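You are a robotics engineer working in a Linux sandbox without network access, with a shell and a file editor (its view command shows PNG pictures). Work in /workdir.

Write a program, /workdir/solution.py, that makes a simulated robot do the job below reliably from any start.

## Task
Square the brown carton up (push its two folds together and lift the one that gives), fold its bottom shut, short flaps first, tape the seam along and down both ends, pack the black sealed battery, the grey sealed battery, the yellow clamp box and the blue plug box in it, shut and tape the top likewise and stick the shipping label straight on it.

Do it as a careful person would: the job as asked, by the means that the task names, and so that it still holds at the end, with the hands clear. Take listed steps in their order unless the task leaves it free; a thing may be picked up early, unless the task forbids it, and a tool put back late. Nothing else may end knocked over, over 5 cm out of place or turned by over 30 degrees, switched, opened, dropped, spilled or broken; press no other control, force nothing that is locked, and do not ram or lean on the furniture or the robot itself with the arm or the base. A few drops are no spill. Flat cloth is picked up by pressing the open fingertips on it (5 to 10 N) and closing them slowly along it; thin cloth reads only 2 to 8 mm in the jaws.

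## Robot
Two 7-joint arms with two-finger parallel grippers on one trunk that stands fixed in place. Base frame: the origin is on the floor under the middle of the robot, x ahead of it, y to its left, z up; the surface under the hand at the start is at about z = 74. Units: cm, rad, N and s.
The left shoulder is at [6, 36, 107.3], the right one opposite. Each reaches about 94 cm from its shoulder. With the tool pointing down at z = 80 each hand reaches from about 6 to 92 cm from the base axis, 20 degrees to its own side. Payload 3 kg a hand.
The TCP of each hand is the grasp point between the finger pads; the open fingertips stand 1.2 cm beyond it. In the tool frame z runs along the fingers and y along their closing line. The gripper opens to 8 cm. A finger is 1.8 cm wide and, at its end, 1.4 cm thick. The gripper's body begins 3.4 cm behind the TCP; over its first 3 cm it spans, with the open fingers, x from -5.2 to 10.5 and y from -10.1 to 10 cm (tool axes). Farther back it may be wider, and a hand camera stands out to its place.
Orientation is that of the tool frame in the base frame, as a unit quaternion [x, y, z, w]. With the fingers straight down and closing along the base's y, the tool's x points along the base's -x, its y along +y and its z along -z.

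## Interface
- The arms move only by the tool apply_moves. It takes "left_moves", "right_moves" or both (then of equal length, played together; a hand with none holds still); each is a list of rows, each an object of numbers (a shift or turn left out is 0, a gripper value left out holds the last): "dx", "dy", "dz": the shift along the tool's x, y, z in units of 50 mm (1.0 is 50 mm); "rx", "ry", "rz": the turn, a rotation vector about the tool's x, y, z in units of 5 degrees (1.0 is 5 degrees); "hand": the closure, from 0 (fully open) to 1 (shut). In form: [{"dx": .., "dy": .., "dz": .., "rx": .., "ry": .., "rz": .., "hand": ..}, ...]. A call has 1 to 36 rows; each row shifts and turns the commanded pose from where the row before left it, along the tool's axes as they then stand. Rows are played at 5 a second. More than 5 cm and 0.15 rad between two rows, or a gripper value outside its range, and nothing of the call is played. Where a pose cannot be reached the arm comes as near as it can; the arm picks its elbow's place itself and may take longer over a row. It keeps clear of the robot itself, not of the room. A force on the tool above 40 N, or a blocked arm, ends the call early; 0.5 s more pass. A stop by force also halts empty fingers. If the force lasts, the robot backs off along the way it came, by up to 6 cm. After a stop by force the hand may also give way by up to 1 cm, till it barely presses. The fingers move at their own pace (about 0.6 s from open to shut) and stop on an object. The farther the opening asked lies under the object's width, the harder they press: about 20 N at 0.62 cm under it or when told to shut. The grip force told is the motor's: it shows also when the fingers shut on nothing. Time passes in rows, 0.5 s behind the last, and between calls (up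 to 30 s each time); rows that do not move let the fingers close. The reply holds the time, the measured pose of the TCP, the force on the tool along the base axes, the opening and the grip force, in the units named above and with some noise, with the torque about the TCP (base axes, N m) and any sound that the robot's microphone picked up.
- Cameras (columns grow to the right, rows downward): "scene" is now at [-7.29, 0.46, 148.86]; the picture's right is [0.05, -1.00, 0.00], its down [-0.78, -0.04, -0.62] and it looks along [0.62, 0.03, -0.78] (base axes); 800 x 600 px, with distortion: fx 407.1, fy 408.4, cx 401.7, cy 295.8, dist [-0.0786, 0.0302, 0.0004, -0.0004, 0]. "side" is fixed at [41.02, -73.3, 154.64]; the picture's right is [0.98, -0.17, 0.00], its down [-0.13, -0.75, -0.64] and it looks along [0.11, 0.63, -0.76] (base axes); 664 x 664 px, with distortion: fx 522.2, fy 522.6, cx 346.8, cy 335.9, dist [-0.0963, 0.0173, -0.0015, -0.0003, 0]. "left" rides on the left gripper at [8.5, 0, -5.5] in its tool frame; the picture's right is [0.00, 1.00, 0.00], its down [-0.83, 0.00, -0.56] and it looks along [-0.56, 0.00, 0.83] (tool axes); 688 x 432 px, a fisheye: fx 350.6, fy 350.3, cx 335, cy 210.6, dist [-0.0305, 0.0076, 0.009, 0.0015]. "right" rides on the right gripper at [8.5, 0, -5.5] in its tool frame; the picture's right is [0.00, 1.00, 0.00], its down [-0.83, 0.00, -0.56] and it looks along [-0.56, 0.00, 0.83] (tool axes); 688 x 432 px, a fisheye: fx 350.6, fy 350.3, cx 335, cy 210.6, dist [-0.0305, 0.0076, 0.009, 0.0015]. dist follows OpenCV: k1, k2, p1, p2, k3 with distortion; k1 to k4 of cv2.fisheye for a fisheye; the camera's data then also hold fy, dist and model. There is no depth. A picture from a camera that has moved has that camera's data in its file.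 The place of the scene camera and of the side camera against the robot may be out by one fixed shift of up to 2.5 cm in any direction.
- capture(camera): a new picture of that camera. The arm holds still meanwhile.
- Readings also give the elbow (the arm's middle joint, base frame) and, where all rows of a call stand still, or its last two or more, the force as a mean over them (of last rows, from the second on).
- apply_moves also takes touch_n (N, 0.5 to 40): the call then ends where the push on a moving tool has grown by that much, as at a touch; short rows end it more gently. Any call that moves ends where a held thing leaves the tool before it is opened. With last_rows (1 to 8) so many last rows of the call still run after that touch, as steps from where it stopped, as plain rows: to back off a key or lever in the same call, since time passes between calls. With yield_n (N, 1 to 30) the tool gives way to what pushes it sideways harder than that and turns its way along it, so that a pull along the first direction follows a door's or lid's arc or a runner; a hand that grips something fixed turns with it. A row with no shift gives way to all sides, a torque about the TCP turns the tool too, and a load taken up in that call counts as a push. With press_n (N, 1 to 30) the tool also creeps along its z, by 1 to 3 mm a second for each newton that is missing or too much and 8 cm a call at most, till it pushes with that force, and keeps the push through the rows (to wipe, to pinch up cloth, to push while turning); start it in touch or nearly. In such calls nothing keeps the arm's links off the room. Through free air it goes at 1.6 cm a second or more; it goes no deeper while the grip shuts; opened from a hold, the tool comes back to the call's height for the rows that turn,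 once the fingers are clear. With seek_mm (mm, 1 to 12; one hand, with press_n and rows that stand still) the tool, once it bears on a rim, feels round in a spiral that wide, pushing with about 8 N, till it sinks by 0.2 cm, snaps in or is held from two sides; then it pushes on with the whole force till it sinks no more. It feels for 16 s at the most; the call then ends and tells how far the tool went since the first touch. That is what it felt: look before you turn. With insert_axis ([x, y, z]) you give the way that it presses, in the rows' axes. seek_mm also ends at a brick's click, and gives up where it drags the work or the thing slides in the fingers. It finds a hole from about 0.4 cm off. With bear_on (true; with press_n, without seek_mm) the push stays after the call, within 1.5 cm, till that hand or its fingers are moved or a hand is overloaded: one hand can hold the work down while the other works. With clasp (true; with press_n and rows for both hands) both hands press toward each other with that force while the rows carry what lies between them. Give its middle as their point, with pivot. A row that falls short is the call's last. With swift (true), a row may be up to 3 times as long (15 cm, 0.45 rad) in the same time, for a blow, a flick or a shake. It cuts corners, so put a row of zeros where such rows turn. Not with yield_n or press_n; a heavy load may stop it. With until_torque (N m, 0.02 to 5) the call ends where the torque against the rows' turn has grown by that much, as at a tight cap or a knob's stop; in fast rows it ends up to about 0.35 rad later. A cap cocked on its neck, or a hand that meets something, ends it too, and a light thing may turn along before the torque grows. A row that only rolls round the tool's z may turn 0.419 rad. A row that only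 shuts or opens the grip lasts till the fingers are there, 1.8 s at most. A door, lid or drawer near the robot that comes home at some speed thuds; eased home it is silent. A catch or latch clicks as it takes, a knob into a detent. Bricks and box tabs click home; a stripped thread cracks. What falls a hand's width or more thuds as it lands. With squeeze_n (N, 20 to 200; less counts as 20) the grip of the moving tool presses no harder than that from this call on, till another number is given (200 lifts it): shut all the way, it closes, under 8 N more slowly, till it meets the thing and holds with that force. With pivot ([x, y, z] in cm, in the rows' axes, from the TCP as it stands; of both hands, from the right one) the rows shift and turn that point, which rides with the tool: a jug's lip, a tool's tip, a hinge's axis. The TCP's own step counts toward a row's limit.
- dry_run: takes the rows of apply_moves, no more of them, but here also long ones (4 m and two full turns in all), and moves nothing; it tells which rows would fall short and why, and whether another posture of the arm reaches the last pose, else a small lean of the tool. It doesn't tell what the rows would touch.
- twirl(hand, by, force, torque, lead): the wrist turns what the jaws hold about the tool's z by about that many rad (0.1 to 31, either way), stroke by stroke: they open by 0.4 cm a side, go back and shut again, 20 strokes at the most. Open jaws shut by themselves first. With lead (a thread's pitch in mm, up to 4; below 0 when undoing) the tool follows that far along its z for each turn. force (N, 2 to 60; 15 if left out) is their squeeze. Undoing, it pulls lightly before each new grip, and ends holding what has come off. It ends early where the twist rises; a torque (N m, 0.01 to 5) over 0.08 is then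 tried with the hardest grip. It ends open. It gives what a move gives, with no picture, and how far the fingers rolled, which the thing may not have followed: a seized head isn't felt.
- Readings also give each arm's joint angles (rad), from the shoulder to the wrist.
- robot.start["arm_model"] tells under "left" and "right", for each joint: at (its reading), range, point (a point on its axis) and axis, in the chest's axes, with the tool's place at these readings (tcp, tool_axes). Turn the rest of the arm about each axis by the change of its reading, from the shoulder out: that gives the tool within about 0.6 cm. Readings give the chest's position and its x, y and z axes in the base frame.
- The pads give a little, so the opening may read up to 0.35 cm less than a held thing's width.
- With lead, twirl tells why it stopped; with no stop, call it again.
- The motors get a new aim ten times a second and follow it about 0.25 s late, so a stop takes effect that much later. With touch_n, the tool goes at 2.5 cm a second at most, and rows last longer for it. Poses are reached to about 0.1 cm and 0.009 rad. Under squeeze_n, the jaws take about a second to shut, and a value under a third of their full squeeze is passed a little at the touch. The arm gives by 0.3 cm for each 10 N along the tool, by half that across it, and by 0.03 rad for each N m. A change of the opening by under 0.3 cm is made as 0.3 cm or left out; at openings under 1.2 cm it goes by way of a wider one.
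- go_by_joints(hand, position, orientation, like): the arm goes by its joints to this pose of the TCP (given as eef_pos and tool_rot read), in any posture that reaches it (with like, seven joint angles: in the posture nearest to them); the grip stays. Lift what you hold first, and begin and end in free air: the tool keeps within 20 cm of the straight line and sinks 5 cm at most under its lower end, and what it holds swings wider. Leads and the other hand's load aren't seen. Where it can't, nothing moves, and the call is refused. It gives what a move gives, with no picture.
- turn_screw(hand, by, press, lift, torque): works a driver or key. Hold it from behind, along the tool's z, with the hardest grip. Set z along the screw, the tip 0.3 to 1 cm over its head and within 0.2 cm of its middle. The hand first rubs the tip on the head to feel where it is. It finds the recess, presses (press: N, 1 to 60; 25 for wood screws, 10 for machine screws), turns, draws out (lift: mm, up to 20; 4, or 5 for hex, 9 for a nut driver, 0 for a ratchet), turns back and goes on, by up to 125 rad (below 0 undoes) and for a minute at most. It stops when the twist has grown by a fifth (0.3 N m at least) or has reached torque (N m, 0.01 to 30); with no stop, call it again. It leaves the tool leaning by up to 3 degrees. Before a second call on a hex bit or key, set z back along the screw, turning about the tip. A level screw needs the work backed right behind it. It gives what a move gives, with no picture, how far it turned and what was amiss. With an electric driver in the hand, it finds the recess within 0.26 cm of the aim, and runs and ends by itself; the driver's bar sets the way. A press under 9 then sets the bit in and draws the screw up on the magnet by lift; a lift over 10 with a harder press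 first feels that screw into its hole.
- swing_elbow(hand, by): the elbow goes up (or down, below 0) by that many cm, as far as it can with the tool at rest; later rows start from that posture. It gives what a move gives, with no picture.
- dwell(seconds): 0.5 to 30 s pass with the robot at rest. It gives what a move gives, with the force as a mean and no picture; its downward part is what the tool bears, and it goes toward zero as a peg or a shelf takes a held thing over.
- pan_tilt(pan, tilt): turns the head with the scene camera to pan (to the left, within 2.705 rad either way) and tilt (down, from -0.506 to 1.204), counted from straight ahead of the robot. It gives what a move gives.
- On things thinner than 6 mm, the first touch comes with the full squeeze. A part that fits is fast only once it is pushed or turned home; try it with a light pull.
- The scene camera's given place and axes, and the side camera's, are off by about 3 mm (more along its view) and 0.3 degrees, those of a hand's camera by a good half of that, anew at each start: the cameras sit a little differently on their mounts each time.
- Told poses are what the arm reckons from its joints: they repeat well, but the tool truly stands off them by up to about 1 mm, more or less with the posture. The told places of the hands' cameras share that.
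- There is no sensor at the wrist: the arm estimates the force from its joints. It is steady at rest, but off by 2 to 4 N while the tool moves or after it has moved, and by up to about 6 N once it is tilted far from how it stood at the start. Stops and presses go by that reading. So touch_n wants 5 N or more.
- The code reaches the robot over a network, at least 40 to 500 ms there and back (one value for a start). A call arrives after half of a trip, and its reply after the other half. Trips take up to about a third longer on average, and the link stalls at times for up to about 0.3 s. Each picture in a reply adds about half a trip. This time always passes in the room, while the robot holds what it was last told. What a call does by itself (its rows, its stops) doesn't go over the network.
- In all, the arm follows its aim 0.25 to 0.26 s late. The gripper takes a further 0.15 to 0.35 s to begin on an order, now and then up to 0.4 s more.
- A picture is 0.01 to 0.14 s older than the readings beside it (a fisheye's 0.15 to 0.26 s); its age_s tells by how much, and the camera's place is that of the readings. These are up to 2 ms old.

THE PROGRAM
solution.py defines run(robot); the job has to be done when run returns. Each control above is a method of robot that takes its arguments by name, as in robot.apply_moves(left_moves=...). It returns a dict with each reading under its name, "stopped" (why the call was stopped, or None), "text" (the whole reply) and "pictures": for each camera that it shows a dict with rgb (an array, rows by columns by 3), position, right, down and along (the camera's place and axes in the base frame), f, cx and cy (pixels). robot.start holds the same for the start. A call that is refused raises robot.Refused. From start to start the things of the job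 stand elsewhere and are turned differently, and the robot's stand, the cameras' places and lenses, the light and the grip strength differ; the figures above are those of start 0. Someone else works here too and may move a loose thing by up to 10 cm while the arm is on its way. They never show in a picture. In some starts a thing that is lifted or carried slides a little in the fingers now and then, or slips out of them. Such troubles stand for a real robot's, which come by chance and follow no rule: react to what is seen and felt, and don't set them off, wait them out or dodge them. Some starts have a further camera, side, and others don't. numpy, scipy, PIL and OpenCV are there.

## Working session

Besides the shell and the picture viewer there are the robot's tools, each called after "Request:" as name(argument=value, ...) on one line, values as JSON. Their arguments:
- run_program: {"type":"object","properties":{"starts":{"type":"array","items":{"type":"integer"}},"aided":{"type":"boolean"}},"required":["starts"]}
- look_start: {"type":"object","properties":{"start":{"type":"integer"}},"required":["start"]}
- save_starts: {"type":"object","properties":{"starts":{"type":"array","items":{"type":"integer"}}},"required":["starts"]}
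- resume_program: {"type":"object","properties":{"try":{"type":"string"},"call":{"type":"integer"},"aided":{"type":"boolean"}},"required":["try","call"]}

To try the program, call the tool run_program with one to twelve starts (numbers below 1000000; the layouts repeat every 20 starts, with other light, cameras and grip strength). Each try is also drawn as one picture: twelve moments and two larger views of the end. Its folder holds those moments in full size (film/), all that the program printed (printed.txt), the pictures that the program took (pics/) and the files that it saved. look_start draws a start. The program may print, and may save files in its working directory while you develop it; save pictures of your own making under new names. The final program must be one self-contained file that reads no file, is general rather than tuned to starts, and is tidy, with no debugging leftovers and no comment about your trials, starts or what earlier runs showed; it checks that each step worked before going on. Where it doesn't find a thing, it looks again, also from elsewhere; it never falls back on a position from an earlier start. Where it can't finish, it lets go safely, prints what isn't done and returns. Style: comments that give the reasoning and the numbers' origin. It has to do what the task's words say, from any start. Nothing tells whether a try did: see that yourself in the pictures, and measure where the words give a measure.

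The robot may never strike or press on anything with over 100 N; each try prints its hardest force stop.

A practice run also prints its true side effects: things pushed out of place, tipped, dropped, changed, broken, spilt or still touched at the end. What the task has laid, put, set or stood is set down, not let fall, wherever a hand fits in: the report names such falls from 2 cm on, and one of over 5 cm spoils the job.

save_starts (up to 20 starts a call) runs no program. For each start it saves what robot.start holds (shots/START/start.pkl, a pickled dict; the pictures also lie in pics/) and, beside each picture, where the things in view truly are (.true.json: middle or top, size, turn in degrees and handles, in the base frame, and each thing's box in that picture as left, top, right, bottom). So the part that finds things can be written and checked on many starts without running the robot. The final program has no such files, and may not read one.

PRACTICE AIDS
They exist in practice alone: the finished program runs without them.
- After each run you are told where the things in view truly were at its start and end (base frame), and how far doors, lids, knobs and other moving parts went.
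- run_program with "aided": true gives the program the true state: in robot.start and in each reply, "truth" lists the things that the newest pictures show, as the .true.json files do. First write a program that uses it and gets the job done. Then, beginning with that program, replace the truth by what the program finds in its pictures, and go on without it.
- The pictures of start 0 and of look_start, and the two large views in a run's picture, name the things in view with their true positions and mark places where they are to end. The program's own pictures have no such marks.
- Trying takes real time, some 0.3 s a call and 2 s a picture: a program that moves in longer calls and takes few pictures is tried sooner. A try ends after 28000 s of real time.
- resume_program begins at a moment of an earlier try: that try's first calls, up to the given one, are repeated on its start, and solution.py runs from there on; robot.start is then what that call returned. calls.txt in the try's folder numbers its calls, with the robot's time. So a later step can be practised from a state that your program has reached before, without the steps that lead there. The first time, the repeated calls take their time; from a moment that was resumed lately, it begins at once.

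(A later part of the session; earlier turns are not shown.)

```bash
cd /workdir && grep -n "def " p3_job.py && diff v/p3_133.py p3_job.py
```

```text
6:def solid(place, low, high, lean=0):
10:def cloud(*boxes):
17:def clearance(points, solids):
26:def corners(solids):
30:def from_shoulder(points):
34:def hand_cloud(pose, gap):
80:    def __init__(self, robot):
96:    def let_go(self):
114:    def attempt(self, step, look_again, times=3):
126:    def view(self, camera):
132:    def park(self, hands=None):
139:    def watch(self, middle):
149:    def look_around(self):
162:    def find(self, name, search, first=None, least=0.55):
175:    def fixtures(self, gun=True):
180:    def goods(self, but=None):
184:    def find_item(self, name, first=None):
185:        def search(view):
197:    def find_gun(self, first=None):
200:    def find_flat(self, first=None):
203:    def see_flat(self):
213:    def see_tube(self):
225:    def see_box(self, *guesses):
227:        def shape(numbers):
230:        def fitted(flaps):
241:    def survey(self):
265:    def see_table(self):
275:    def obstacles(self, name):
280:    def grips(self, item):
294:    def choose_grip(self, name):
301:    def ways_out(self, item):
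314:    def draw_out(self, name):
337:    def still_there(self, name):
348:    def holds(self, item):
351:    def still_holds(self, item):
356:    def pick(self, name):
383:    def carrying_height(self):
387:    def carry(self, item, goal):
398:    def set_down(self, item, local, place):
412:    def kept_free(self, route=()):
422:    def free_spots(self, name, busy):
444:    def set_aside(self, name, local, busy):
463:    def choose_station(self):
467:        def first_clear(places, room):
477:    def drag_route(self):
482:        def route(bow):
486:        def cost(bow):
494:    def clear_way(self, route):
498:        def in_the_way(item):
511:    def drag(self, route):
513:        def spot(side, ahead):                              # hands that stand one behind the other keep to their own sides
534:    def lay_out_flat(self):
550:    def push_folds(self):
558:        def stop(lean, u=-12.5, high=0.12):
561:        def pusher(u, high, lean=12):
564:        def on_fold(deg, rise, squeeze):
582:        def arc(deg, lift):
595:    def square(self):
605:    def see_lying(self):
610:    def turn_over(self, place, look_again, half, wide, below, above, rolls, slopes):
618:        def hands(deg, off, lift):
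625:        def squeeze():
628:        def clasp():
647:    def stand_up(self):
649:        def look_again():
658:    def turn_upright(self):
665:    def on_long_flap(self, hand, out=0, radius=6.9, box=None):
675:    def spread_flap(self, most, hold):
697:    def bend_flap(self, start, end):
700:    def release_flap(self, hold):
707:    def fold(self):
722:        def onward(start, *degs):
725:        def short_edge(end, deg, radius=FLAP, dz=0):
728:        def on_both_short(high, y=-2.8):
731:        def left_edge(deg, radius=FLAP, dz=-0.3):
735:        def on_left_flap(high, y):
738:        def behind_right_flap(deg, radius):
779:    def shut(self):
780:        def look_again():
786:    def fold_bottom(self):
793:    def gun_goal(self):
799:    def gun_route(self, others):
817:        def state(place):
820:        def cell(numbers):
836:    def plan_slide(self):
846:            def wrist(pose):
851:            def can(pose):
864:    def slide_gun(self):
879:    def turn_gun_over(self):
896:    def lay_gun_down(self):
906:            def tipped(deg, lift):
926:    def see_gun(self, slack=12):
928:        def astray():
953:    def on_handle(self, off, turn=np.eye(3)):
956:    def take_gun(self):
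975:    def lifting_gun(self, slid=0.0):
983:    def return_gun(self):
997:    def gun_in_hand(self):
1012:    def roller(self, x, high, lean, y=0, tip=0, yaw=0):
1021:    def roller_at(self):
1025:    def feel(self, start, toward, attitude, give, most):
1032:        def lag():
1043:    def touch(self, start, toward, attitude, give):
1049:    def start_tape(self, top):
1076:    def hold_shut(self):
1084:        def on_both_flaps(high):
1094:    def run_tape(self):
1098:        def beside_seam(high):
1121:    def end_tape(self, start, top, straight):
1150:    def taped(self):
1167:    def tape(self):
1171:        def once():
1186:        def look_again():
1196:    def put_in(self, item, end, lean, opening):
1199:        def inside(x, height, lean=0, y=PACK_Y):
1234:    def count_in(self):
1246:    def pack_item(self, name, end, lean, opening):
1259:    def pack(self):
1278:    def on_label_end(place, deg, gap, lean, lift=0.0):
1287:    def take_label(self):
1299:        def end(deg, gap, lean=27):
1320:    def stick_label(self):
1326:        def hanging(x, high, lean):
1351:    def steps(self):
1352:        def step(work, look_again):
1368:def run(robot):
29a30,33
> def from_shoulder(points):
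>     return np.linalg.norm(points[..., :2] - SHOULDER[:2], axis=-1)
> 
> 
171,174d174
<     def tools(self, gun=True):
<         """The label's feeder and the tape gun, as solids."""
<         return [solid(self.label, (-5.7, -5.9, 0), (8.3, 5.9, LABEL_HIGH))] + [solid(self.gun, *part) for part in GUN_PARTS if gun]
< 
176,177c176,178
<         """The things that have to stay where they are."""
<         return self.tools(gun) + [solid(self.leaflet, (0, -21, 0), (12, 21, 31), lean=30.6)]
---
>         """The things that have to stay where they are: the label's feeder, the instruction card and the tape gun."""
>         return [solid(self.label, (-5.7, -5.9, 0), (8.3, 5.9, LABEL_HIGH)), solid(self.leaflet, (0, -21, 0), (12, 21, 31), lean=30.6),
>                 *(solid(self.gun, *part) for part in GUN_PARTS if gun)]
185c186
<             within = on_table(self.edges, 1) & (np.linalg.norm(PLAN - SHOULDER[:2], axis=2) < 97)
---
>             within = on_table(self.edges, 1) & (from_shoulder(PLAN) < 97)
190c191
<             for thing in self.tools():
---
>             for thing in self.fixtures():
192c193
<             return search_item(view, name, within)
---
>             return search_item(view, name, within, [item.place for item in self.items.values() if item.name != name])
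257,259c258,261
<         leaflet, fit = search_leaflet(scene, self.edges)
<         # If the card isn't made out, the hands keep off the strip at the table's back where it could stand.
<         self.leaflet = leaflet if fit > 0.3 else Place(self.edges[1] - 30, 0, 0)
---
>         try:
>             self.leaflet = self.find('instruction card', lambda view: search_leaflet(view, self.edges), scene, 0.4)
>         except Trouble:                                     # the hands then keep off the whole strip where it could stand
>             self.leaflet = Place(self.edges[1] - 30, 0, 0)
273,276c275,282
<     def choose_grip(self, name):
<         """The grip from above with the least slant that is in reach and clear of everything else."""
<         item, ways = self.items[name], []
<         middle = item.place.point((item.size[2] - GRIP_DEPTH) * Z)
---
>     def obstacles(self, name):
>         """What the hand has to keep clear of at that item."""
>         standing = [solid(self.box, (-12.5, -9, 0), (12.5, 9, self.crease + FLAP))] if self.box else []
>         return self.fixtures() + self.goods(but=name) + standing
> 
>     def grips(self, item):
>         """The grips from above that are clear of everything else, each with its cost; those with least slant come first."""
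>         middle, others, ways = item.place.point((item.size[2] - GRIP_DEPTH) * Z), self.obstacles(item.name), []
278d283
<         others = self.fixtures() + self.goods(but=name)
283c288
<             cramped = max(0, NEAR_REACH - 1.5 - np.linalg.norm((middle - 18 * axes[:, 2] - SHOULDER)[:2]))    # the wrist
---
>             cramped = max(0, NEAR_REACH - 1.5 - from_shoulder(middle - 18 * axes[:, 2]))        # the wrist
287c292,296
<         for _, grip in sorted(ways, key=lambda way: way[0]):
---
>         return sorted(ways, key=lambda way: way[0])
> 
>     def choose_grip(self, name):
>         """The best grip that is in reach, if there is one."""
>         for _, grip in self.grips(self.items[name]):
290c299,335
<         raise Trouble('the %s cannot be reached' % name)
---
>         return None
> 
>     def ways_out(self, item):
>         """The few best shifts that bring an item to where it can be gripped, without pushing anything else."""
>         others, half, ways = self.obstacles(item.name), V(*item.size) / 2, []
>         body = item.place.point(cloud((half * (-1, -1, 0), half * (1, 1, 2))))
>         least = min(0.3, clearance(body, others) - 0.1)
>         for by in (far * heading(deg) for far in (5, 9, 13) for deg in range(0, 360, 30)):
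>             moved = Item(item.name, Place(*(item.place.origin + by)[:2], item.place.yaw), item.size)
>             clear = min(clearance(body + by * part / 4, others) for part in (1, 2, 3, 4)) > least
>             if clear and on_table(self.edges, 2)[footprint(moved.faces())].all():
>                 strain = np.linalg.norm(by) + 5 * max(0, from_shoulder(moved.place.origin) - EASY_REACH)
>                 ways += [(cost + strain, by) for cost, _ in self.grips(moved)[:1]]
>         return [by for _, by in sorted(ways, key=lambda way: way[0])[:6]]
> 
>     def draw_out(self, name):
>         """The shut fingertips press on an item that is hemmed in or too far off, and pull it along.
> 
>         The hand may lean the way it pulls, which is away from whatever hinders it.
>         """
>         arms, item, others = self.arms, self.items[name], self.obstacles(name)
>         top = item.place.point(item.size[2] * Z)
>         for by, lean, roll in itertools.product(self.ways_out(item), (0, 20, 35), (45, 90, 0, 135, -45)):
>             axes = rot(np.cross(Z, by), lean) @ rolled('left', roll)
>             over, on, there = (put(top + shift, axes, TIP) for shift in (6 * Z, -0.5 * Z, by))
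>             hand = np.concatenate([hand_cloud(pose, 0) for pose in (over, on, there)])
>             if (clearance(hand, others) > 0.3 and hand[:, 2].min() > TABLE + 0.8
>                     and arms.reaches('left', way_over('left', arms.aim['left'], over, self.carrying_height()) + [on, there])):
>                 break
>         else:
>             raise Trouble('the %s lies where the hand does not get at it' % name)
>         arms.travel(self.carrying_height(), 0, left=over)
>         if arms.go(left=shifted(on, -0.5 * Z), step=0.4, touch_n=8):
>             pressed = shifted(arms.aim['left'], -0.3 * Z)   # the arm's give makes 10 N more of that
>             arms.go(left=[pressed, shifted(pressed, by)], step=1, may_stop=True)
>         arms.go(left=shifted(arms.aim['left'], 5 * Z), step=2)
>         self.find_item(name)
315a361,365
>             if grip is None:
>                 self.find_item(name)                        # something else may have been taken for it
>                 if self.choose_grip(name) is None:
>                     self.draw_out(name)
>                 continue
382c432
<         reach = np.linalg.norm(PLAN - SHOULDER[:2], axis=2)
---
>         reach = from_shoulder(PLAN)
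395c445
<         item, others = self.items[name], self.fixtures() + self.goods(but=name)
---
>         item, others = self.items[name], self.obstacles(name)
450c500
<                     or not NEAR_REACH - 1.5 < np.linalg.norm((item.place.origin - SHOULDER)[:2]) < EASY_REACH + 4)
---
>                     or not NEAR_REACH - 1.5 < from_shoulder(item.place.origin) < EASY_REACH + 4)
462a513,515
>         def spot(side, ahead):                              # hands that stand one behind the other keep to their own sides
>             return V(3 - 12 * ahead * side, 6.5 * side * cos(self.flat.yaw), 0)
> 
464,465c517,518
<         yaw = wrap(route[len(route) // 2].yaw)
<         ahead = 1 if abs(wrap(yaw + 90)) < 120 else -1      # the left hand takes the point that lies further left
---
>         # The left hand takes the end that stays further left, or the arms would cross.
>         ahead = max((1, -1), key=lambda ahead: min(place.axes[1] @ (spot(1, ahead) - spot(-1, ahead)) for place in route))
468,469c521
<             # The cameras point away from each other, as far as the wrists allow. Hands that stand
<             # one behind the other also keep to their own sides.
---
>             # The cameras point away from each other, as far as the wrists allow.
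473c525
<             spots[hand] = V(3 - 12 * ahead * side, 6.5 * side * cos(self.flat.yaw), 0)
---
>             spots[hand] = spot(side, ahead)
```

```bash
cd /workdir && sed -n 1,400p p3_job.py
```

```text
# ------------------------------------------------------------------------------ room on the table
# A solid is a box (origin, axes, low corner, high corner); what moves among them is a cloud of points.

def solid(place, low, high, lean=0):
    return place.origin, place.axes @ rot(Y, lean), V(*low), V(*high)


def cloud(*boxes):
    """Points no more than 1.5 cm apart that fill these boxes."""
    return np.concatenate([np.stack(np.meshgrid(*[np.linspace(a, b, math.ceil((b - a) / 1.5) + 1)
                                                  for a, b in zip(low, high)]), -1).reshape(-1, 3)
                           for low, high in boxes])


def clearance(points, solids):
    least = 99.0
    for origin, axes, low, high in solids:
        local = (points - origin) @ axes
        out = np.maximum(low - local, local - high)
        least = min(least, (np.linalg.norm(np.maximum(out, 0), axis=1) + np.minimum(out.max(1), 0)).min())
    return least


def corners(solids):
    return np.concatenate([origin + block(low, high).reshape(-1, 3) @ axes.T for origin, axes, low, high in solids])


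def from_shoulder(points):
    return np.linalg.norm(points[..., :2] - SHOULDER[:2], axis=-1)


def hand_cloud(pose, gap):
    """Fingers, their roots, the body, the camera with its bracket, and the wrist."""
    half = gap / 2
    return pose[0] + cloud(((-0.9, half, -2.1), (0.9, half + 1.4, 1.2)), ((-0.9, -half - 1.4, -2.1), (0.9, -half, 1.2)),
                           ((-1, -half - 2.6, -3.4), (1, half + 2.6, -2.1)), ((-2, -10.3, -8), (2, 10.3, -3.4)),
                           ((-5.2, -1.5, -8.5), (10.7, 1.5, -5)), ((-4.4, -4.4, -18), (4.4, 4.4, -11))) @ pose[1].T


# What the carton and the hands fill while it is squared and stood up (in the flat's frame),
# and while it is folded, taped and turned over (in the standing carton's).
SQUARING_ROOM = cloud(((-25, -14, 0), (29.5, 14, 1)), ((29, -11, 4), (35, 11, 10)), ((35, -3, 5), (38, 3, 10)),
                      ((-31, -10, 2), (-25, 10, 8)))
WORKING_ROOM = cloud(((-15, -13, 0), (15, 13, 7)), ((-11, -24, 3), (11, 24, 7)), ((13, -3, 4), (17, 3, 10)),
                     ((17, -3, 10), (25.5, 3, 21)))
FLAT_CLOUD = cloud(((-12, -13.7, 0.5), (29.1, 13.7, 0.5)))
SHOULDER = V(6, 36, 107.3)          # of the left arm, which handles the goods
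# How far from the shoulder it works with the fingers down: any nearer and the elbow is folded to its stop.
NEAR_REACH, EASY_REACH = 32.5, 71   # the second is 9 cm under the arm's full reach

# How far the left, the right, the far and the near flap are folded in.
UPRIGHT, SHUT = (0, 0, 0, 0), (90, 90, 90, 90)
SPRING_BACK = 32                    # of a flap that has been held bent for some seconds

GRIP_DEPTH = 0.5                    # a shallow grip keeps the hand's body high in the narrow carton
FLOOR = 2 * BOARD                   # two layers of flaps
# The goods stand side by side across the carton. The hand is nearly as wide as the carton is long,
# so each is set down near the middle and shoved toward an end by the shut fingers, which then
# open as far as there is room. Name, end, the hand's lean, and that opening (None: no shove).
PACKING = (('yellow clamp box', 1, 8, OPEN), ('blue plug box', -1, 18, OPEN),
           ('black sealed battery', -1, 18, 0), ('grey sealed battery', 1, 0, None))
PACK_Y = -2.65                      # the hand's camera and its other side both clear the long walls

# The gun's handle, its head, and its roll as three boxes.
GUN_PARTS = (((-15.4, -3.1, 0), (-1.6, -0.6, 4.5)), ((8, -6.3, 0), (15.4, 0, 5.8)),
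             *(((HUB[0] - a, HUB[1] - b, 0), (HUB[0] + a, HUB[1] + b, 5.8)) for a, b in ((5, 2.1), (3.8, 3.8), (2.1, 5))))
GUN_GRIP = V(-2.85, -1.83, 2.95)    # on the handle, with one finger against the roll
GUN_SLANT = rot(Y, -10)             # of the tool, so that it is the finger's end that bears on the roll
ROLLER = V(-17.05, -3.15, 0)        # the gun's roller in the axes of a tool without that slant
ROLLER_RADIUS = 1.3
# The gun's lean, offset, tip and yaw (see Job.roller). Its frame stands out nearly as far as its roller,
# so on the walls it is turned a little away from them.
ON_FAR_WALL, ON_TOP, ON_NEAR_WALL = (2, 0, 0, -4), (8, 0, 0, 0), (65, 0, 0, 3)
LABEL_AT = V(0, -4.2, 0)            # on one long flap, half a centimetre from the edge


class Job:
    def __init__(self, robot):
        self.robot, self.arms = robot, Arms(robot)
        self.shift = V(0, 0, 0)     # how far the scene camera stands off its told place
        self.edges = self.flat = self.gun = self.label = self.leaflet = None
        self.items = {}             # the goods that are still on the table
        self.start = self.station = None        # where the flat is squared, and where the carton is worked on
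        self.box, self.crease, self.flaps = None, ON_FLAPS, UPRIGHT
        self.filled = math.inf      # the area that the goods in the carton covered at the last look
        self.opened = 0.0           # the angle of the lying carton's short walls
        self.home = None            # where the tape gun lay before it was taken
        self.askew = 0.0            # by how much the tape gun has turned in the jaws
        self.free = HANDS           # the hands that hold no flap
        self.put_back = {}          # for a hand that carries something, how to set that down

    # -------------------------------------------------------------------------- after trouble

    def let_go(self):
        """Sets down what the hands carry and takes them out of the way, an empty hand first."""
        arms, failures = self.arms, (Trouble, self.robot.Refused)
        arms.settle(*HANDS)
        self.free = HANDS
        for hand in sorted(HANDS, key=lambda hand: hand in self.put_back):
            put_back = self.put_back.pop(hand, None)
            with contextlib.suppress(*failures):
                if put_back and arms.gap(hand) > 1.5:
                    put_back()
            with contextlib.suppress(*failures):
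                if put_back and arms.gap(hand) > 1.5 and arms.now[hand + '_finger_force'] > 8:
                    # That failed, so the thing is lowered right where it is.
                    arms.one(hand, shifted(arms.aim[hand], (TABLE + 2 - arms.aim[hand][0][2]) * Z), step=1, touch_n=10)
                arms.jaws(min(OPEN, arms.gap(hand) + 2.5), hand)
                arms.one(hand, backed(arms.aim[hand], 6), step=2, may_stop=True)
                self.park([hand])

    def attempt(self, step, look_again, times=3):
        """Runs a step; after trouble the hands let go, and it starts over from a fresh look."""
        for _ in range(times - 1):
            try:
                return step()
            except (Trouble, self.robot.Refused):
                self.let_go()
                look_again()
        return step()

    # -------------------------------------------------------------------------- looking

    def view(self, camera):
        data = self.arms.take(self.robot.capture(camera=camera))['pictures'][camera]
        if camera == 'scene':
            return View(data, self.shift)
        return View(data, hand=(self.arms.pose(camera)[1], self.arms.gap(camera)))

    def park(self, hands=None):
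        """High and wide, where the arms hide nothing from the scene camera and have room to unwind."""
        poses = {hand: (V(42, 42 * SIDE[hand], TABLE + 36), rolled(hand, 45)) for hand in hands or self.free}
        self.arms.travel(36, OPEN, may_stop=True, **poses)
        for hand, pose in poses.items():
            self.arms.unwind(hand, pose)

    def watch(self, middle):
        """Pictures from both sides, 45 degrees from above, with the fingers 8 cm over the tallest flap.

        The scene camera stands in for a hand that is busy.
        """
        between = V(min(middle[0], 58) - 8, np.clip(middle[1], -8, 14), TABLE + 44)
        self.arms.travel(34, OPEN, may_stop=True, **{hand: look_pose(between + 27 * SIDE[hand] * Y, middle, SIDE[hand] * Y)
                                                     for hand in self.free})
        return [self.view(hand if hand in self.free else 'scene') for hand in HANDS]

    def look_around(self):
        """Pictures from one place after another, for as long as the caller wants more."""
        self.park()
        yield self.view('scene')
        ahead = [(hand, look_pose(V(45, y, TABLE + 46), V(60, y, TABLE), -X))
                 for hand, y in (('left', 30), ('right', -28), ('left', 5), ('left', 55), ('right', -52))]
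        behind = [(hand, look_pose(V(67, 5 + 17 * side, TABLE + 44), V(67, 5, TABLE), side * Y)) for hand, side in SIDE.items()]
        for hand, pose in (behind if self.box else []) + ahead:
            if hand in self.free:
                self.arms.travel(34, may_stop=True, **{hand: pose})
                yield self.view(hand)
                self.park()

    def find(self, name, search, first=None, least=0.55):
        """Searches the first picture and, if the thing doesn't fit well there, further ones."""
        best, best_fit = None, 0.0
        for view in itertools.chain([first] if first else [], self.look_around()):
            found, fit = search(view)
            if fit >= least:
                return found
            if fit > best_fit:
                best, best_fit = found, fit
        if best_fit < 0.7 * least:
            raise Trouble('the %s was not found' % name)
        return best

    def fixtures(self, gun=True):
        """The things that have to stay where they are: the label's feeder, the instruction card and the tape gun."""
        return [solid(self.label, (-5.7, -5.9, 0), (8.3, 5.9, LABEL_HIGH)), solid(self.leaflet, (0, -21, 0), (12, 21, 31), lean=30.6),
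                *(solid(self.gun, *part) for part in GUN_PARTS if gun)]

    def goods(self, but=None):
        return [solid(item.place, -V(*item.size) * (0.5, 0.5, 0), V(*item.size) * (0.5, 0.5, 1) + TERMINALS * Z)
                for name, item in self.items.items() if name != but]

    def find_item(self, name, first=None):
        def search(view):
            within = on_table(self.edges, 1) & (from_shoulder(PLAN) < 97)
            if 'right' not in self.free:                    # that arm is in the picture, and it is grey and black too
                within &= PLAN[..., 1] > self.box.y - 12
            if self.box:
                within &= ~hidden_by(view, self.box.point(block((-LONG, -SHORT, 0), (LONG, SHORT, self.crease))), 1)
            for thing in self.fixtures():
                within &= ~hidden_by(view, corners([thing]), 1)
            return search_item(view, name, within, [item.place for item in self.items.values() if item.name != name])

        self.items[name] = self.find(name, search, first, 0.5)

    def find_gun(self, first=None):
        self.gun = self.find('tape gun', lambda view: search_gun(view, on_table(self.edges)), first)

    def find_flat(self, first=None):
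        self.flat = self.find('carton', lambda view: search_flat(view, on_table(self.edges, -8)), first, 0.4)

    def see_flat(self):
        for _ in range(2):
            views = self.watch(self.flat.point(FLAT.mean((0, 1))))
            place, fit = match(views, 'brown', FLAT, [(self.flat.x, self.flat.y, self.flat.yaw)], (3, 3, 8))
            if fit > 0.5:
                self.flat = place
                return
            self.find_flat()
        raise Trouble('the flat carton was not seen clearly')

    def see_tube(self):
        """Updates the place of the lying carton and the angle of its short walls."""
        for _ in range(2):
            views, near = self.watch(self.flat.point(6 * Z)), (self.flat.x, self.flat.y, self.flat.yaw)
            rough = max((climb(lambda p: overlap(views, 'brown', tube(p)), (*near, angle), (2, 2, 6, 10), 2)
                         for angle in (10, 30, 55, 90)), key=lambda found: found[1])[0]
            numbers, fit = refine(views, 'brown', tube, rough, (2, 2, 8, 10))
            self.flat, self.opened = Place(*numbers[:3]), numbers[3]
            if fit > 0.4:
                return
        raise Trouble('the opened carton was not seen clearly')

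    def see_box(self, *guesses):
        """Updates the place of the standing carton and how far its flaps are folded in, from guesses at those."""
        def shape(numbers):
            return carton(numbers, self.crease)

        def fitted(flaps):
            start = (self.box.x, self.box.y, self.box.yaw, 0, *flaps)
            rough = climb(lambda p: overlap(views, 'brown', shape(p)), start, (2, 2, 6, 0, 0, 0, 0, 0), 2)[0]
            return refine(views, 'brown', shape, rough, (2, 2, 8, 3, 12, 12, 12, 12), (2, 1.2, 0.8, 0.5, 0.35))

        views = self.watch(self.box.point(self.crease * Z))
        numbers, fit = max(map(fitted, guesses or [self.flaps]), key=lambda found: found[1])
        if fit < 0.45:
            raise Trouble('the carton does not stand as it should')
        self.box, self.flaps = Place(*numbers[:3]), tuple(numbers[4:])

    def survey(self):
        self.arms.take(self.robot.pan_tilt(pan=0.0, tilt=0.9))
        self.park()
        scene = self.view('scene')
        self.edges = self.find('table', lambda view: (table_edges(view), float(table_edges(view) is not None)), scene)
        self.find_flat(scene)
        rough = self.flat
        self.see_flat()
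        # The hands' cameras stand where they are told to, so the carton shows the scene camera's shift.
        faces = self.flat.point(FLAT)
        shift, fit = refine([scene], 'brown', lambda p: faces - p, self.flat.origin - rough.origin, (3, 3, 3),
                            (3, 2, 1, 0.6, 0.4))
        if fit > 0.4 and np.linalg.norm(shift) < 4:
            self.shift, scene.eye = shift, scene.eye + shift
            self.edges = table_edges(scene) or self.edges
        self.find_gun(scene)
        self.label = self.find('label', lambda view: search_label(view, on_table(self.edges, 1)), scene)
        try:
            self.leaflet = self.find('instruction card', lambda view: search_leaflet(view, self.edges), scene, 0.4)
        except Trouble:                                     # the hands then keep off the whole strip where it could stand
            self.leaflet = Place(self.edges[1] - 30, 0, 0)
        for name in GOODS:
            self.find_item(name, scene)

    def see_table(self):
        """After trouble with the lying carton, the goods may have been pushed too."""
        self.see_lying()
        self.park()
        scene = self.view('scene')
        for name in GOODS:
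            self.find_item(name, scene)

    # -------------------------------------------------------------------------- handling the goods

    def obstacles(self, name):
        """What the hand has to keep clear of at that item."""
        standing = [solid(self.box, (-12.5, -9, 0), (12.5, 9, self.crease + FLAP))] if self.box else []
        return self.fixtures() + self.goods(but=name) + standing

    def grips(self, item):
        """The grips from above that are clear of everything else, each with its cost; those with least slant come first."""
        middle, others, ways = item.place.point((item.size[2] - GRIP_DEPTH) * Z), self.obstacles(item.name), []
        outward = np.sign(item.place.local(middle + middle - SHOULDER)[:2] + 1e-9)
        for pitch, lean, end in itertools.product((0, 16, 30, -16), (0, 12, -12), (1, -1)):
            axes = item.place.axes @ rot(Y, -pitch * outward[0]) @ rot(X, lean * outward[1]) @ frame(-Z, end * X)
            roll = swing_and_roll('left', axes)[1]
            room = clearance(hand_cloud((middle, axes), item.size[1] + 2.4), others)
            cramped = max(0, NEAR_REACH - 1.5 - from_shoulder(middle - 18 * axes[:, 2]))        # the wrist
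            if -60 < roll < 165 and room > -0.3:
                cost = abs(pitch) + 2 * abs(lean) + abs(roll - 45) / 20 + 40 * max(0, 1 - room) + 15 * cramped
                ways.append((cost, (middle, axes)))
        return sorted(ways, key=lambda way: way[0])

    def choose_grip(self, name):
        """The best grip that is in reach, if there is one."""
        for _, grip in self.grips(self.items[name]):
            if self.arms.reaches('left', way_over('left', self.arms.aim['left'], backed(grip, 11), 16) + [grip]):
                return grip
        return None

    def ways_out(self, item):
        """The few best shifts that bring an item to where it can be gripped, without pushing anything else."""
        others, half, ways = self.obstacles(item.name), V(*item.size) / 2, []
        body = item.place.point(cloud((half * (-1, -1, 0), half * (1, 1, 2))))
        least = min(0.3, clearance(body, others) - 0.1)
        for by in (far * heading(deg) for far in (5, 9, 13) for deg in range(0, 360, 30)):
            moved = Item(item.name, Place(*(item.place.origin + by)[:2], item.place.yaw), item.size)
            clear = min(clearance(body + by * part / 4, others) for part in (1, 2, 3, 4)) > least
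            if clear and on_table(self.edges, 2)[footprint(moved.faces())].all():
                strain = np.linalg.norm(by) + 5 * max(0, from_shoulder(moved.place.origin) - EASY_REACH)
                ways += [(cost + strain, by) for cost, _ in self.grips(moved)[:1]]
        return [by for _, by in sorted(ways, key=lambda way: way[0])[:6]]

    def draw_out(self, name):
        """The shut fingertips press on an item that is hemmed in or too far off, and pull it along.

        The hand may lean the way it pulls, which is away from whatever hinders it.
        """
        arms, item, others = self.arms, self.items[name], self.obstacles(name)
        top = item.place.point(item.size[2] * Z)
        for by, lean, roll in itertools.product(self.ways_out(item), (0, 20, 35), (45, 90, 0, 135, -45)):
            axes = rot(np.cross(Z, by), lean) @ rolled('left', roll)
            over, on, there = (put(top + shift, axes, TIP) for shift in (6 * Z, -0.5 * Z, by))
            hand = np.concatenate([hand_cloud(pose, 0) for pose in (over, on, there)])
            if (clearance(hand, others) > 0.3 and hand[:, 2].min() > TABLE + 0.8
                    and arms.reaches('left', way_over('left', arms.aim['left'], over, self.carrying_height()) + [on, there])):
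                break
        else:
            raise Trouble('the %s lies where the hand does not get at it' % name)
        arms.travel(self.carrying_height(), 0, left=over)
        if arms.go(left=shifted(on, -0.5 * Z), step=0.4, touch_n=8):
            pressed = shifted(arms.aim['left'], -0.3 * Z)   # the arm's give makes 10 N more of that
            arms.go(left=[pressed, shifted(pressed, by)], step=1, may_stop=True)
        arms.go(left=shifted(arms.aim['left'], 5 * Z), step=2)
        self.find_item(name)

    def still_there(self, name):
        """Looks with the left hand's camera; if the item has gone, finds it anew."""
        view, before = self.view('left'), self.items[name].place
        item, fit = see_item([view], name, [(before.x, before.y, before.yaw)])
        if fit < 0.55:
            self.find_item(name, view)
            return False
        item.place = Place(item.place.x, item.place.y, before.yaw + wrap(item.place.yaw - before.yaw, 180))
        self.items[name] = item
        return item.place.apart(before) < 2.5 and abs(item.place.yaw - before.yaw) < 15

    def holds(self, item):
        return abs(self.arms.gap('left') - item.size[1]) < 0.7

    def still_holds(self, item):
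        """After a stop: fingers that have lost the item need a moment to close."""
        self.arms.wait(1)
        return self.holds(item)

    def pick(self, name):
        """Takes an item with the left hand and lifts it; returns the grip in the item's own frame."""
        arms = self.arms
        for _ in range(8):
            grip, before = self.choose_grip(name), self.items[name].place
            if grip is None:
                self.find_item(name)                        # something else may have been taken for it
                if self.choose_grip(name) is None:
                    self.draw_out(name)
                continue
            arms.travel(self.carrying_height(), OPEN, left=backed(grip, 11))
            if not self.still_there(name):
                continue
            item = self.items[name]
            local = V(0, 0, item.size[2] - GRIP_DEPTH), before.axes.T @ grip[1]
            grip, opening = item.place(*local), min(OPEN, item.size[1] + 2.4)
            arms.go(left=backed(grip, 4.5), gap=opening)
            if not arms.go(left=grip, step=0.5, touch_n=12):
                arms.jaws(0, 'left', squeeze_n=60 if 'battery' in name else 20)         # the boxes are thin card
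                self.put_back['left'] = lambda: self.set_down(item, local, item.place)
                if self.holds(item) and not arms.go(left=shifted(grip, 8 * Z), step=2, may_stop=True) and self.holds(item):
                    return local
                del self.put_back['left']
            arms.jaws(opening, 'left')
            arms.go(left=backed(grip, 11))
        raise Trouble('the %s could not be picked up' % name)

    def carrying_height(self):
        """Of the TCP, so that an item passes over the other goods or over the carton's open flaps."""
        return 14 if self.box is None else 27

    def carry(self, item, goal):
        """Returns whether the item is still in the fingers there."""
        arms = self.arms
        stopped = arms.go(left=way_over('left', arms.aim['left'], goal, self.carrying_height()), step=3.5, may_stop=True)
        if stopped and self.still_holds(item):
            raise Trouble('the %s could not be carried to its place' % item.name)
        if stopped or not self.holds(item):
            self.put_back.pop('left', None)
            return False
        return True

    def set_down(self, item, local, place):
        """Returns whether the item arrived. It may have slid in the fingers, so the table is felt for."""
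        grip = place(*local)
```

```bash
cd /workdir && grep -n "^def \|^class " p2_vision.py && sed -n '/^def search_item/,/^def [a-r]/p' p2_vision.py && cat x8.py && cat t45.py | head -60
```

```text
9:def look_pose(eye, target, back):
15:def ramp(value, zero, one):
19:def sample(image, uv):
24:class View:
155:def face(corner, a, b):
159:def block(low, high):
166:def disc(middle, radius):
171:def overlap(views, kind, faces, covers=()):
196:def climb(worth, start, steps, halvings=3):
215:def outline(view, faces, spacing=5.0):
242:def on_edges(faces, which, corner, part):
246:def find_edges(view, kind, uv, normal, reach):
262:def refine(views, kind, shape, start, spread, reaches=(1.2, 0.8, 0.5, 0.35)):
300:def standing(faces):
305:def match(views, kind, faces, starts, steps=(1.6, 1.6, 16)):
327:def plan_of(view, image):
331:def spots(view, kind, height, blur, within, count):
380:def tube(numbers):
389:def carton(numbers, crease):
404:class Item:
414:def item_faces(size):
418:def see_item(views, name, starts):
431:def search_item(view, name, within, taken):
446:def search_flat(view, within):
463:def see_gun_at(view, near):
474:def search_gun(view, within):
497:def see_label(views, starts):
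508:def search_label(view, within):
514:def table_edges(view):
533:def on_table(edges, margin=0.0):
539:def hidden_by(view, faces, margin):
546:def footprint(points, margin=0.0):
554:def search_leaflet(view, edges):
def search_item(view, name, within, taken):
    """Seen from its end the grey battery is a thin strip, with less of its colour than many a shadow.

    From close by it is much like the black one, so the places that other goods have `taken` don't count.
    """
    best, best_fit = None, 0.0
    for spot in spots(view, GOODS[name][0], 2.5, 1.5, within, 8):
        item, fit = see_item([view], name, [(*spot, yaw) for yaw in (0, 60, 120)])
        if fit > best_fit and all(item.place.apart(place) > 2.5 for place in taken):
            best, best_fit = item, fit
        if best_fit > 0.9:
            break
    return best, best_fit


def search_flat(view, within):
    """The flat carton, turned the way its dark slots tell."""
    middle = FLAT.mean((0, 1))
    spot = spots(view, 'brown', 0.9, 7, within, 1)
    if not spot:
        return None, 0.0
    place, fit = match([view], 'brown', FLAT - middle * X, [(*spot[0], yaw) for yaw in (0, 60, 120)], (3, 3, 16))
    ways = [Place(*(place.origin - middle[0] * heading(yaw))[:2], wrap(yaw)) for yaw in (place.yaw, place.yaw + 180)]

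    def slot_depth(way):
        lines = [[(SLOT + du, v, 1.3) for v in (-12, -10, -8, -6, 6, 8, 10, 12)] for du in np.arange(-2, 2.1, 0.2)]
        light = sample(view.light, view.project(way.point(lines))).mean(1)
        return np.median(light) - light.min()

    return max(ways, key=slot_depth), fit


def see_gun_at(view, near):
    """The round hub fits whichever way the gun is turned, so the fit counts only as far as the handle shows.

    With the plate on top, a third of the outline is the plate's and not quite where the shape has it.
    """
    place, fit = match([view], 'red', GUN[near.side] * (1, near.side, 1), [(near.x, near.y, near.yaw)])
    fit *= 1 if near.side > 0 else 1.5
    place = Place(place.x, place.y, place.yaw, near.side)
    return place, fit * np.nan_to_num(view.share('red', place.point([(x, -1.83, 4) for x in np.arange(-14.5, -5, 0.5)])))


def search_gun(view, within):
    """Tries each way of resting where its tape, its hub or its handle may show. On edge, its place is its roll's."""
    def worth(rest, numbers):
        def placed(faces):
            return Place(*numbers).point((faces - ROLL_MIDDLE) @ rest[1].T + rest[2] * Z)

        from_hub = Place(*numbers).local(view.eye) @ rest[1][:, 2] > 0
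        hub, plate = placed(HUB_FACE - 5.2 * Z * (not from_hub)), [] if from_hub else [placed(PLATE)]
        return (overlap([view], 'tape', placed(ROLL), [hub, *plate]) / 2       # its gloss makes the tape the worse witness
                + overlap([view], 'red', np.concatenate([placed(HANDLE), hub]), plate))

    starts = [(*(spot + ahead * heading(yaw)[:2]), yaw) for kind, ahead in (('tape', 0), ('red', 0), ('red', 12.5))
              for spot in spots(view, kind, 5, 2, within, 2) for yaw in range(-180, 180, 15)]
    if not starts:
        return None, 0.0
    found = [(*climb(lambda p: worth(rest, p), start, (2, 2, 12), 2), rest)
             for rest in RESTS for start in sorted(starts, key=lambda start: worth(rest, start))[-3:]]
    (x, y, yaw), area, (side, _, _) = max(found, key=lambda one: one[1])
    if side:
        return see_gun_at(view, Place(*(V(x, y) - Place(0, 0, yaw, side).point(HUB)[:2]), wrap(yaw), side))
    return Place(x, y, yaw, 0), area / 65               # about that much shows from any side


def see_label(views, starts):
    """The label on its feeder: a white patch in a dark block."""
    def worth(numbers):
        place = Place(*numbers)
        return overlap(views, 'black', place.point(FEEDER)) - 2 * overlap(views, 'black', place.point(LABEL + LABEL_HIGH * Z))

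    rough = max((climb(worth, start, (2, 2, 12)) for start in starts), key=lambda found: found[1])[0]
    numbers, support = refine(views, 'white', standing(LABEL + LABEL_HIGH * Z), rough, (2, 2, 15))
    return Place(*numbers), support


def search_label(view, within):
    found = [see_label([view], [(spot[0] + dx, spot[1], yaw) for dx in (-3, 2) for yaw in (-25, 0, 25)])
             for spot in spots(view, 'black', 5, 4, within, 3)]
    return max(found + [(None, 0.0)], key=lambda pair: pair[1])


def table_edges(view):
    """The rectangle (front, back, right, left) that holds the most light grey and the least else."""
    bare = (np.abs(view.red) < 0.09) & (np.abs(view.yellow) < 0.09) & (view.light > -0.42)
    votes = plan_of(view, bare.astype(np.float32)) - 0.45
    rows, columns = slice(None), slice(*np.searchsorted(PLAN_Y, (-55, 55)))

    def best_run(values):
        sums = np.r_[0, np.cumsum(values)]
        end = int((sums - np.minimum.accumulate(sums)).argmax())
        return slice(int(sums[:end + 1].argmin()), end)

    for _ in range(2):
        rows = best_run((votes[:, columns] - 0.1).sum(1))
        columns = best_run(votes[rows].sum(0))
    if rows.stop - rows.start < 80 or columns.stop - columns.start < 160:
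        return None
    return PLAN_X[rows.start], PLAN_X[rows.stop - 1], PLAN_Y[columns.start], PLAN_Y[columns.stop - 1]


def on_table(edges, margin=0.0):
def shove(j, name, dx, yaw, d):
    """sets the item beside the carton and pushes it to d cm from the wall"""
    arms = j.arms; local = j.pick(name); item = j.items[name]
    for y2 in (yaw, yaw + 180):
        place = Place(j.box.x + dx, j.box.y + 21, y2)
        if -60 < swing_and_roll('left', place(*local)[1])[1] < 135: break
    j.set_down(item, local, place)
    axes = rolled('left', 90); half = item.size[1] / 2 + 0.9
    arms.travel(27, 0, left=(V(place.x, place.y + half + 1, TABLE + 3.0), axes))
    axes = rot(np.cross(Z, Y), 15) @ axes
    arms.go(left=[(V(place.x, place.y + half, TABLE + 3.0), axes), (V(place.x, j.box.y + 8.9 + d + half, TABLE + 3.0), axes)], step=0.8)
    arms.go(left=shifted(arms.aim['left'], 5 * Z + 3 * Y))
    j.find_item(name)

def experiment(j, arms):
    LOG('ITEMS', [(n, i.place) for n, i in j.items.items()])
    j.spread_flap(72, 52); at_rest = j.flaps; j.see_box((0, -52, 0, 0)); j.flaps = at_rest; j.count_in()
    for (name, *how), (dx, d) in zip(PACKING, ((0, 3.2), (-4, 6), (3, 2.8), (0, 2.5))):
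        LOG('=== ITEM', name)
        shove(j, name, dx, 0, d)
        LOG('=== SHOVED', name)
        j.pack_item(name, *how)
    j.release_flap(52)
exec(open('tl3.py').read().split("for pre in")[0])
from multiprocessing import Pool
cv2.setNumThreads(1)
for r,f in (('123_start149','012_left'),('130_start191','014_left')):
    j=job(r); j.find=lambda name,search,first,least: print(name,(lambda a:(a[0].place,round(a[1],2)))(search(first)))
    for n in GOODS: j.find_item(n,hv('runs/%s/pics/%s.png'%(r,f)))
def one(d):
    try: j=job(d[5:]); P=[json.loads(l) for l in open(d+'/pics.jsonl')]
    except Exception: return
    if not P[0]['at'].startswith('survey'): return
    F=sorted(glob.glob(d+'/pics/*.png'),key=lambda f:int(os.path.basename(f).split('_')[0]))[-len(P):]
    v=View(pic(F[0]),j.shift); v0=View(pic(F[0]))
    o=[]
    for (p,f),t in ((search_gun(v,on_table(j.edges)),j.gun),(search_label(v,on_table(j.edges,1)),j.label),(search_flat(v0,on_table(j.edges,-8)),j.flat)):
        o.append((round(float(f),2),d[5:],round(p.apart(t),1),round(float(wrap(p.yaw-t.yaw)))))
    return o
with Pool(2) as p: R=[r for r in p.map(one,sorted(glob.glob('runs/1[23][0-9]_*'))) if r]
for k,n in enumerate(('gun','label','flat')): print(n,sorted(r[k] for r in R)[:5], max(abs(r[k][3]) for r in R))
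```

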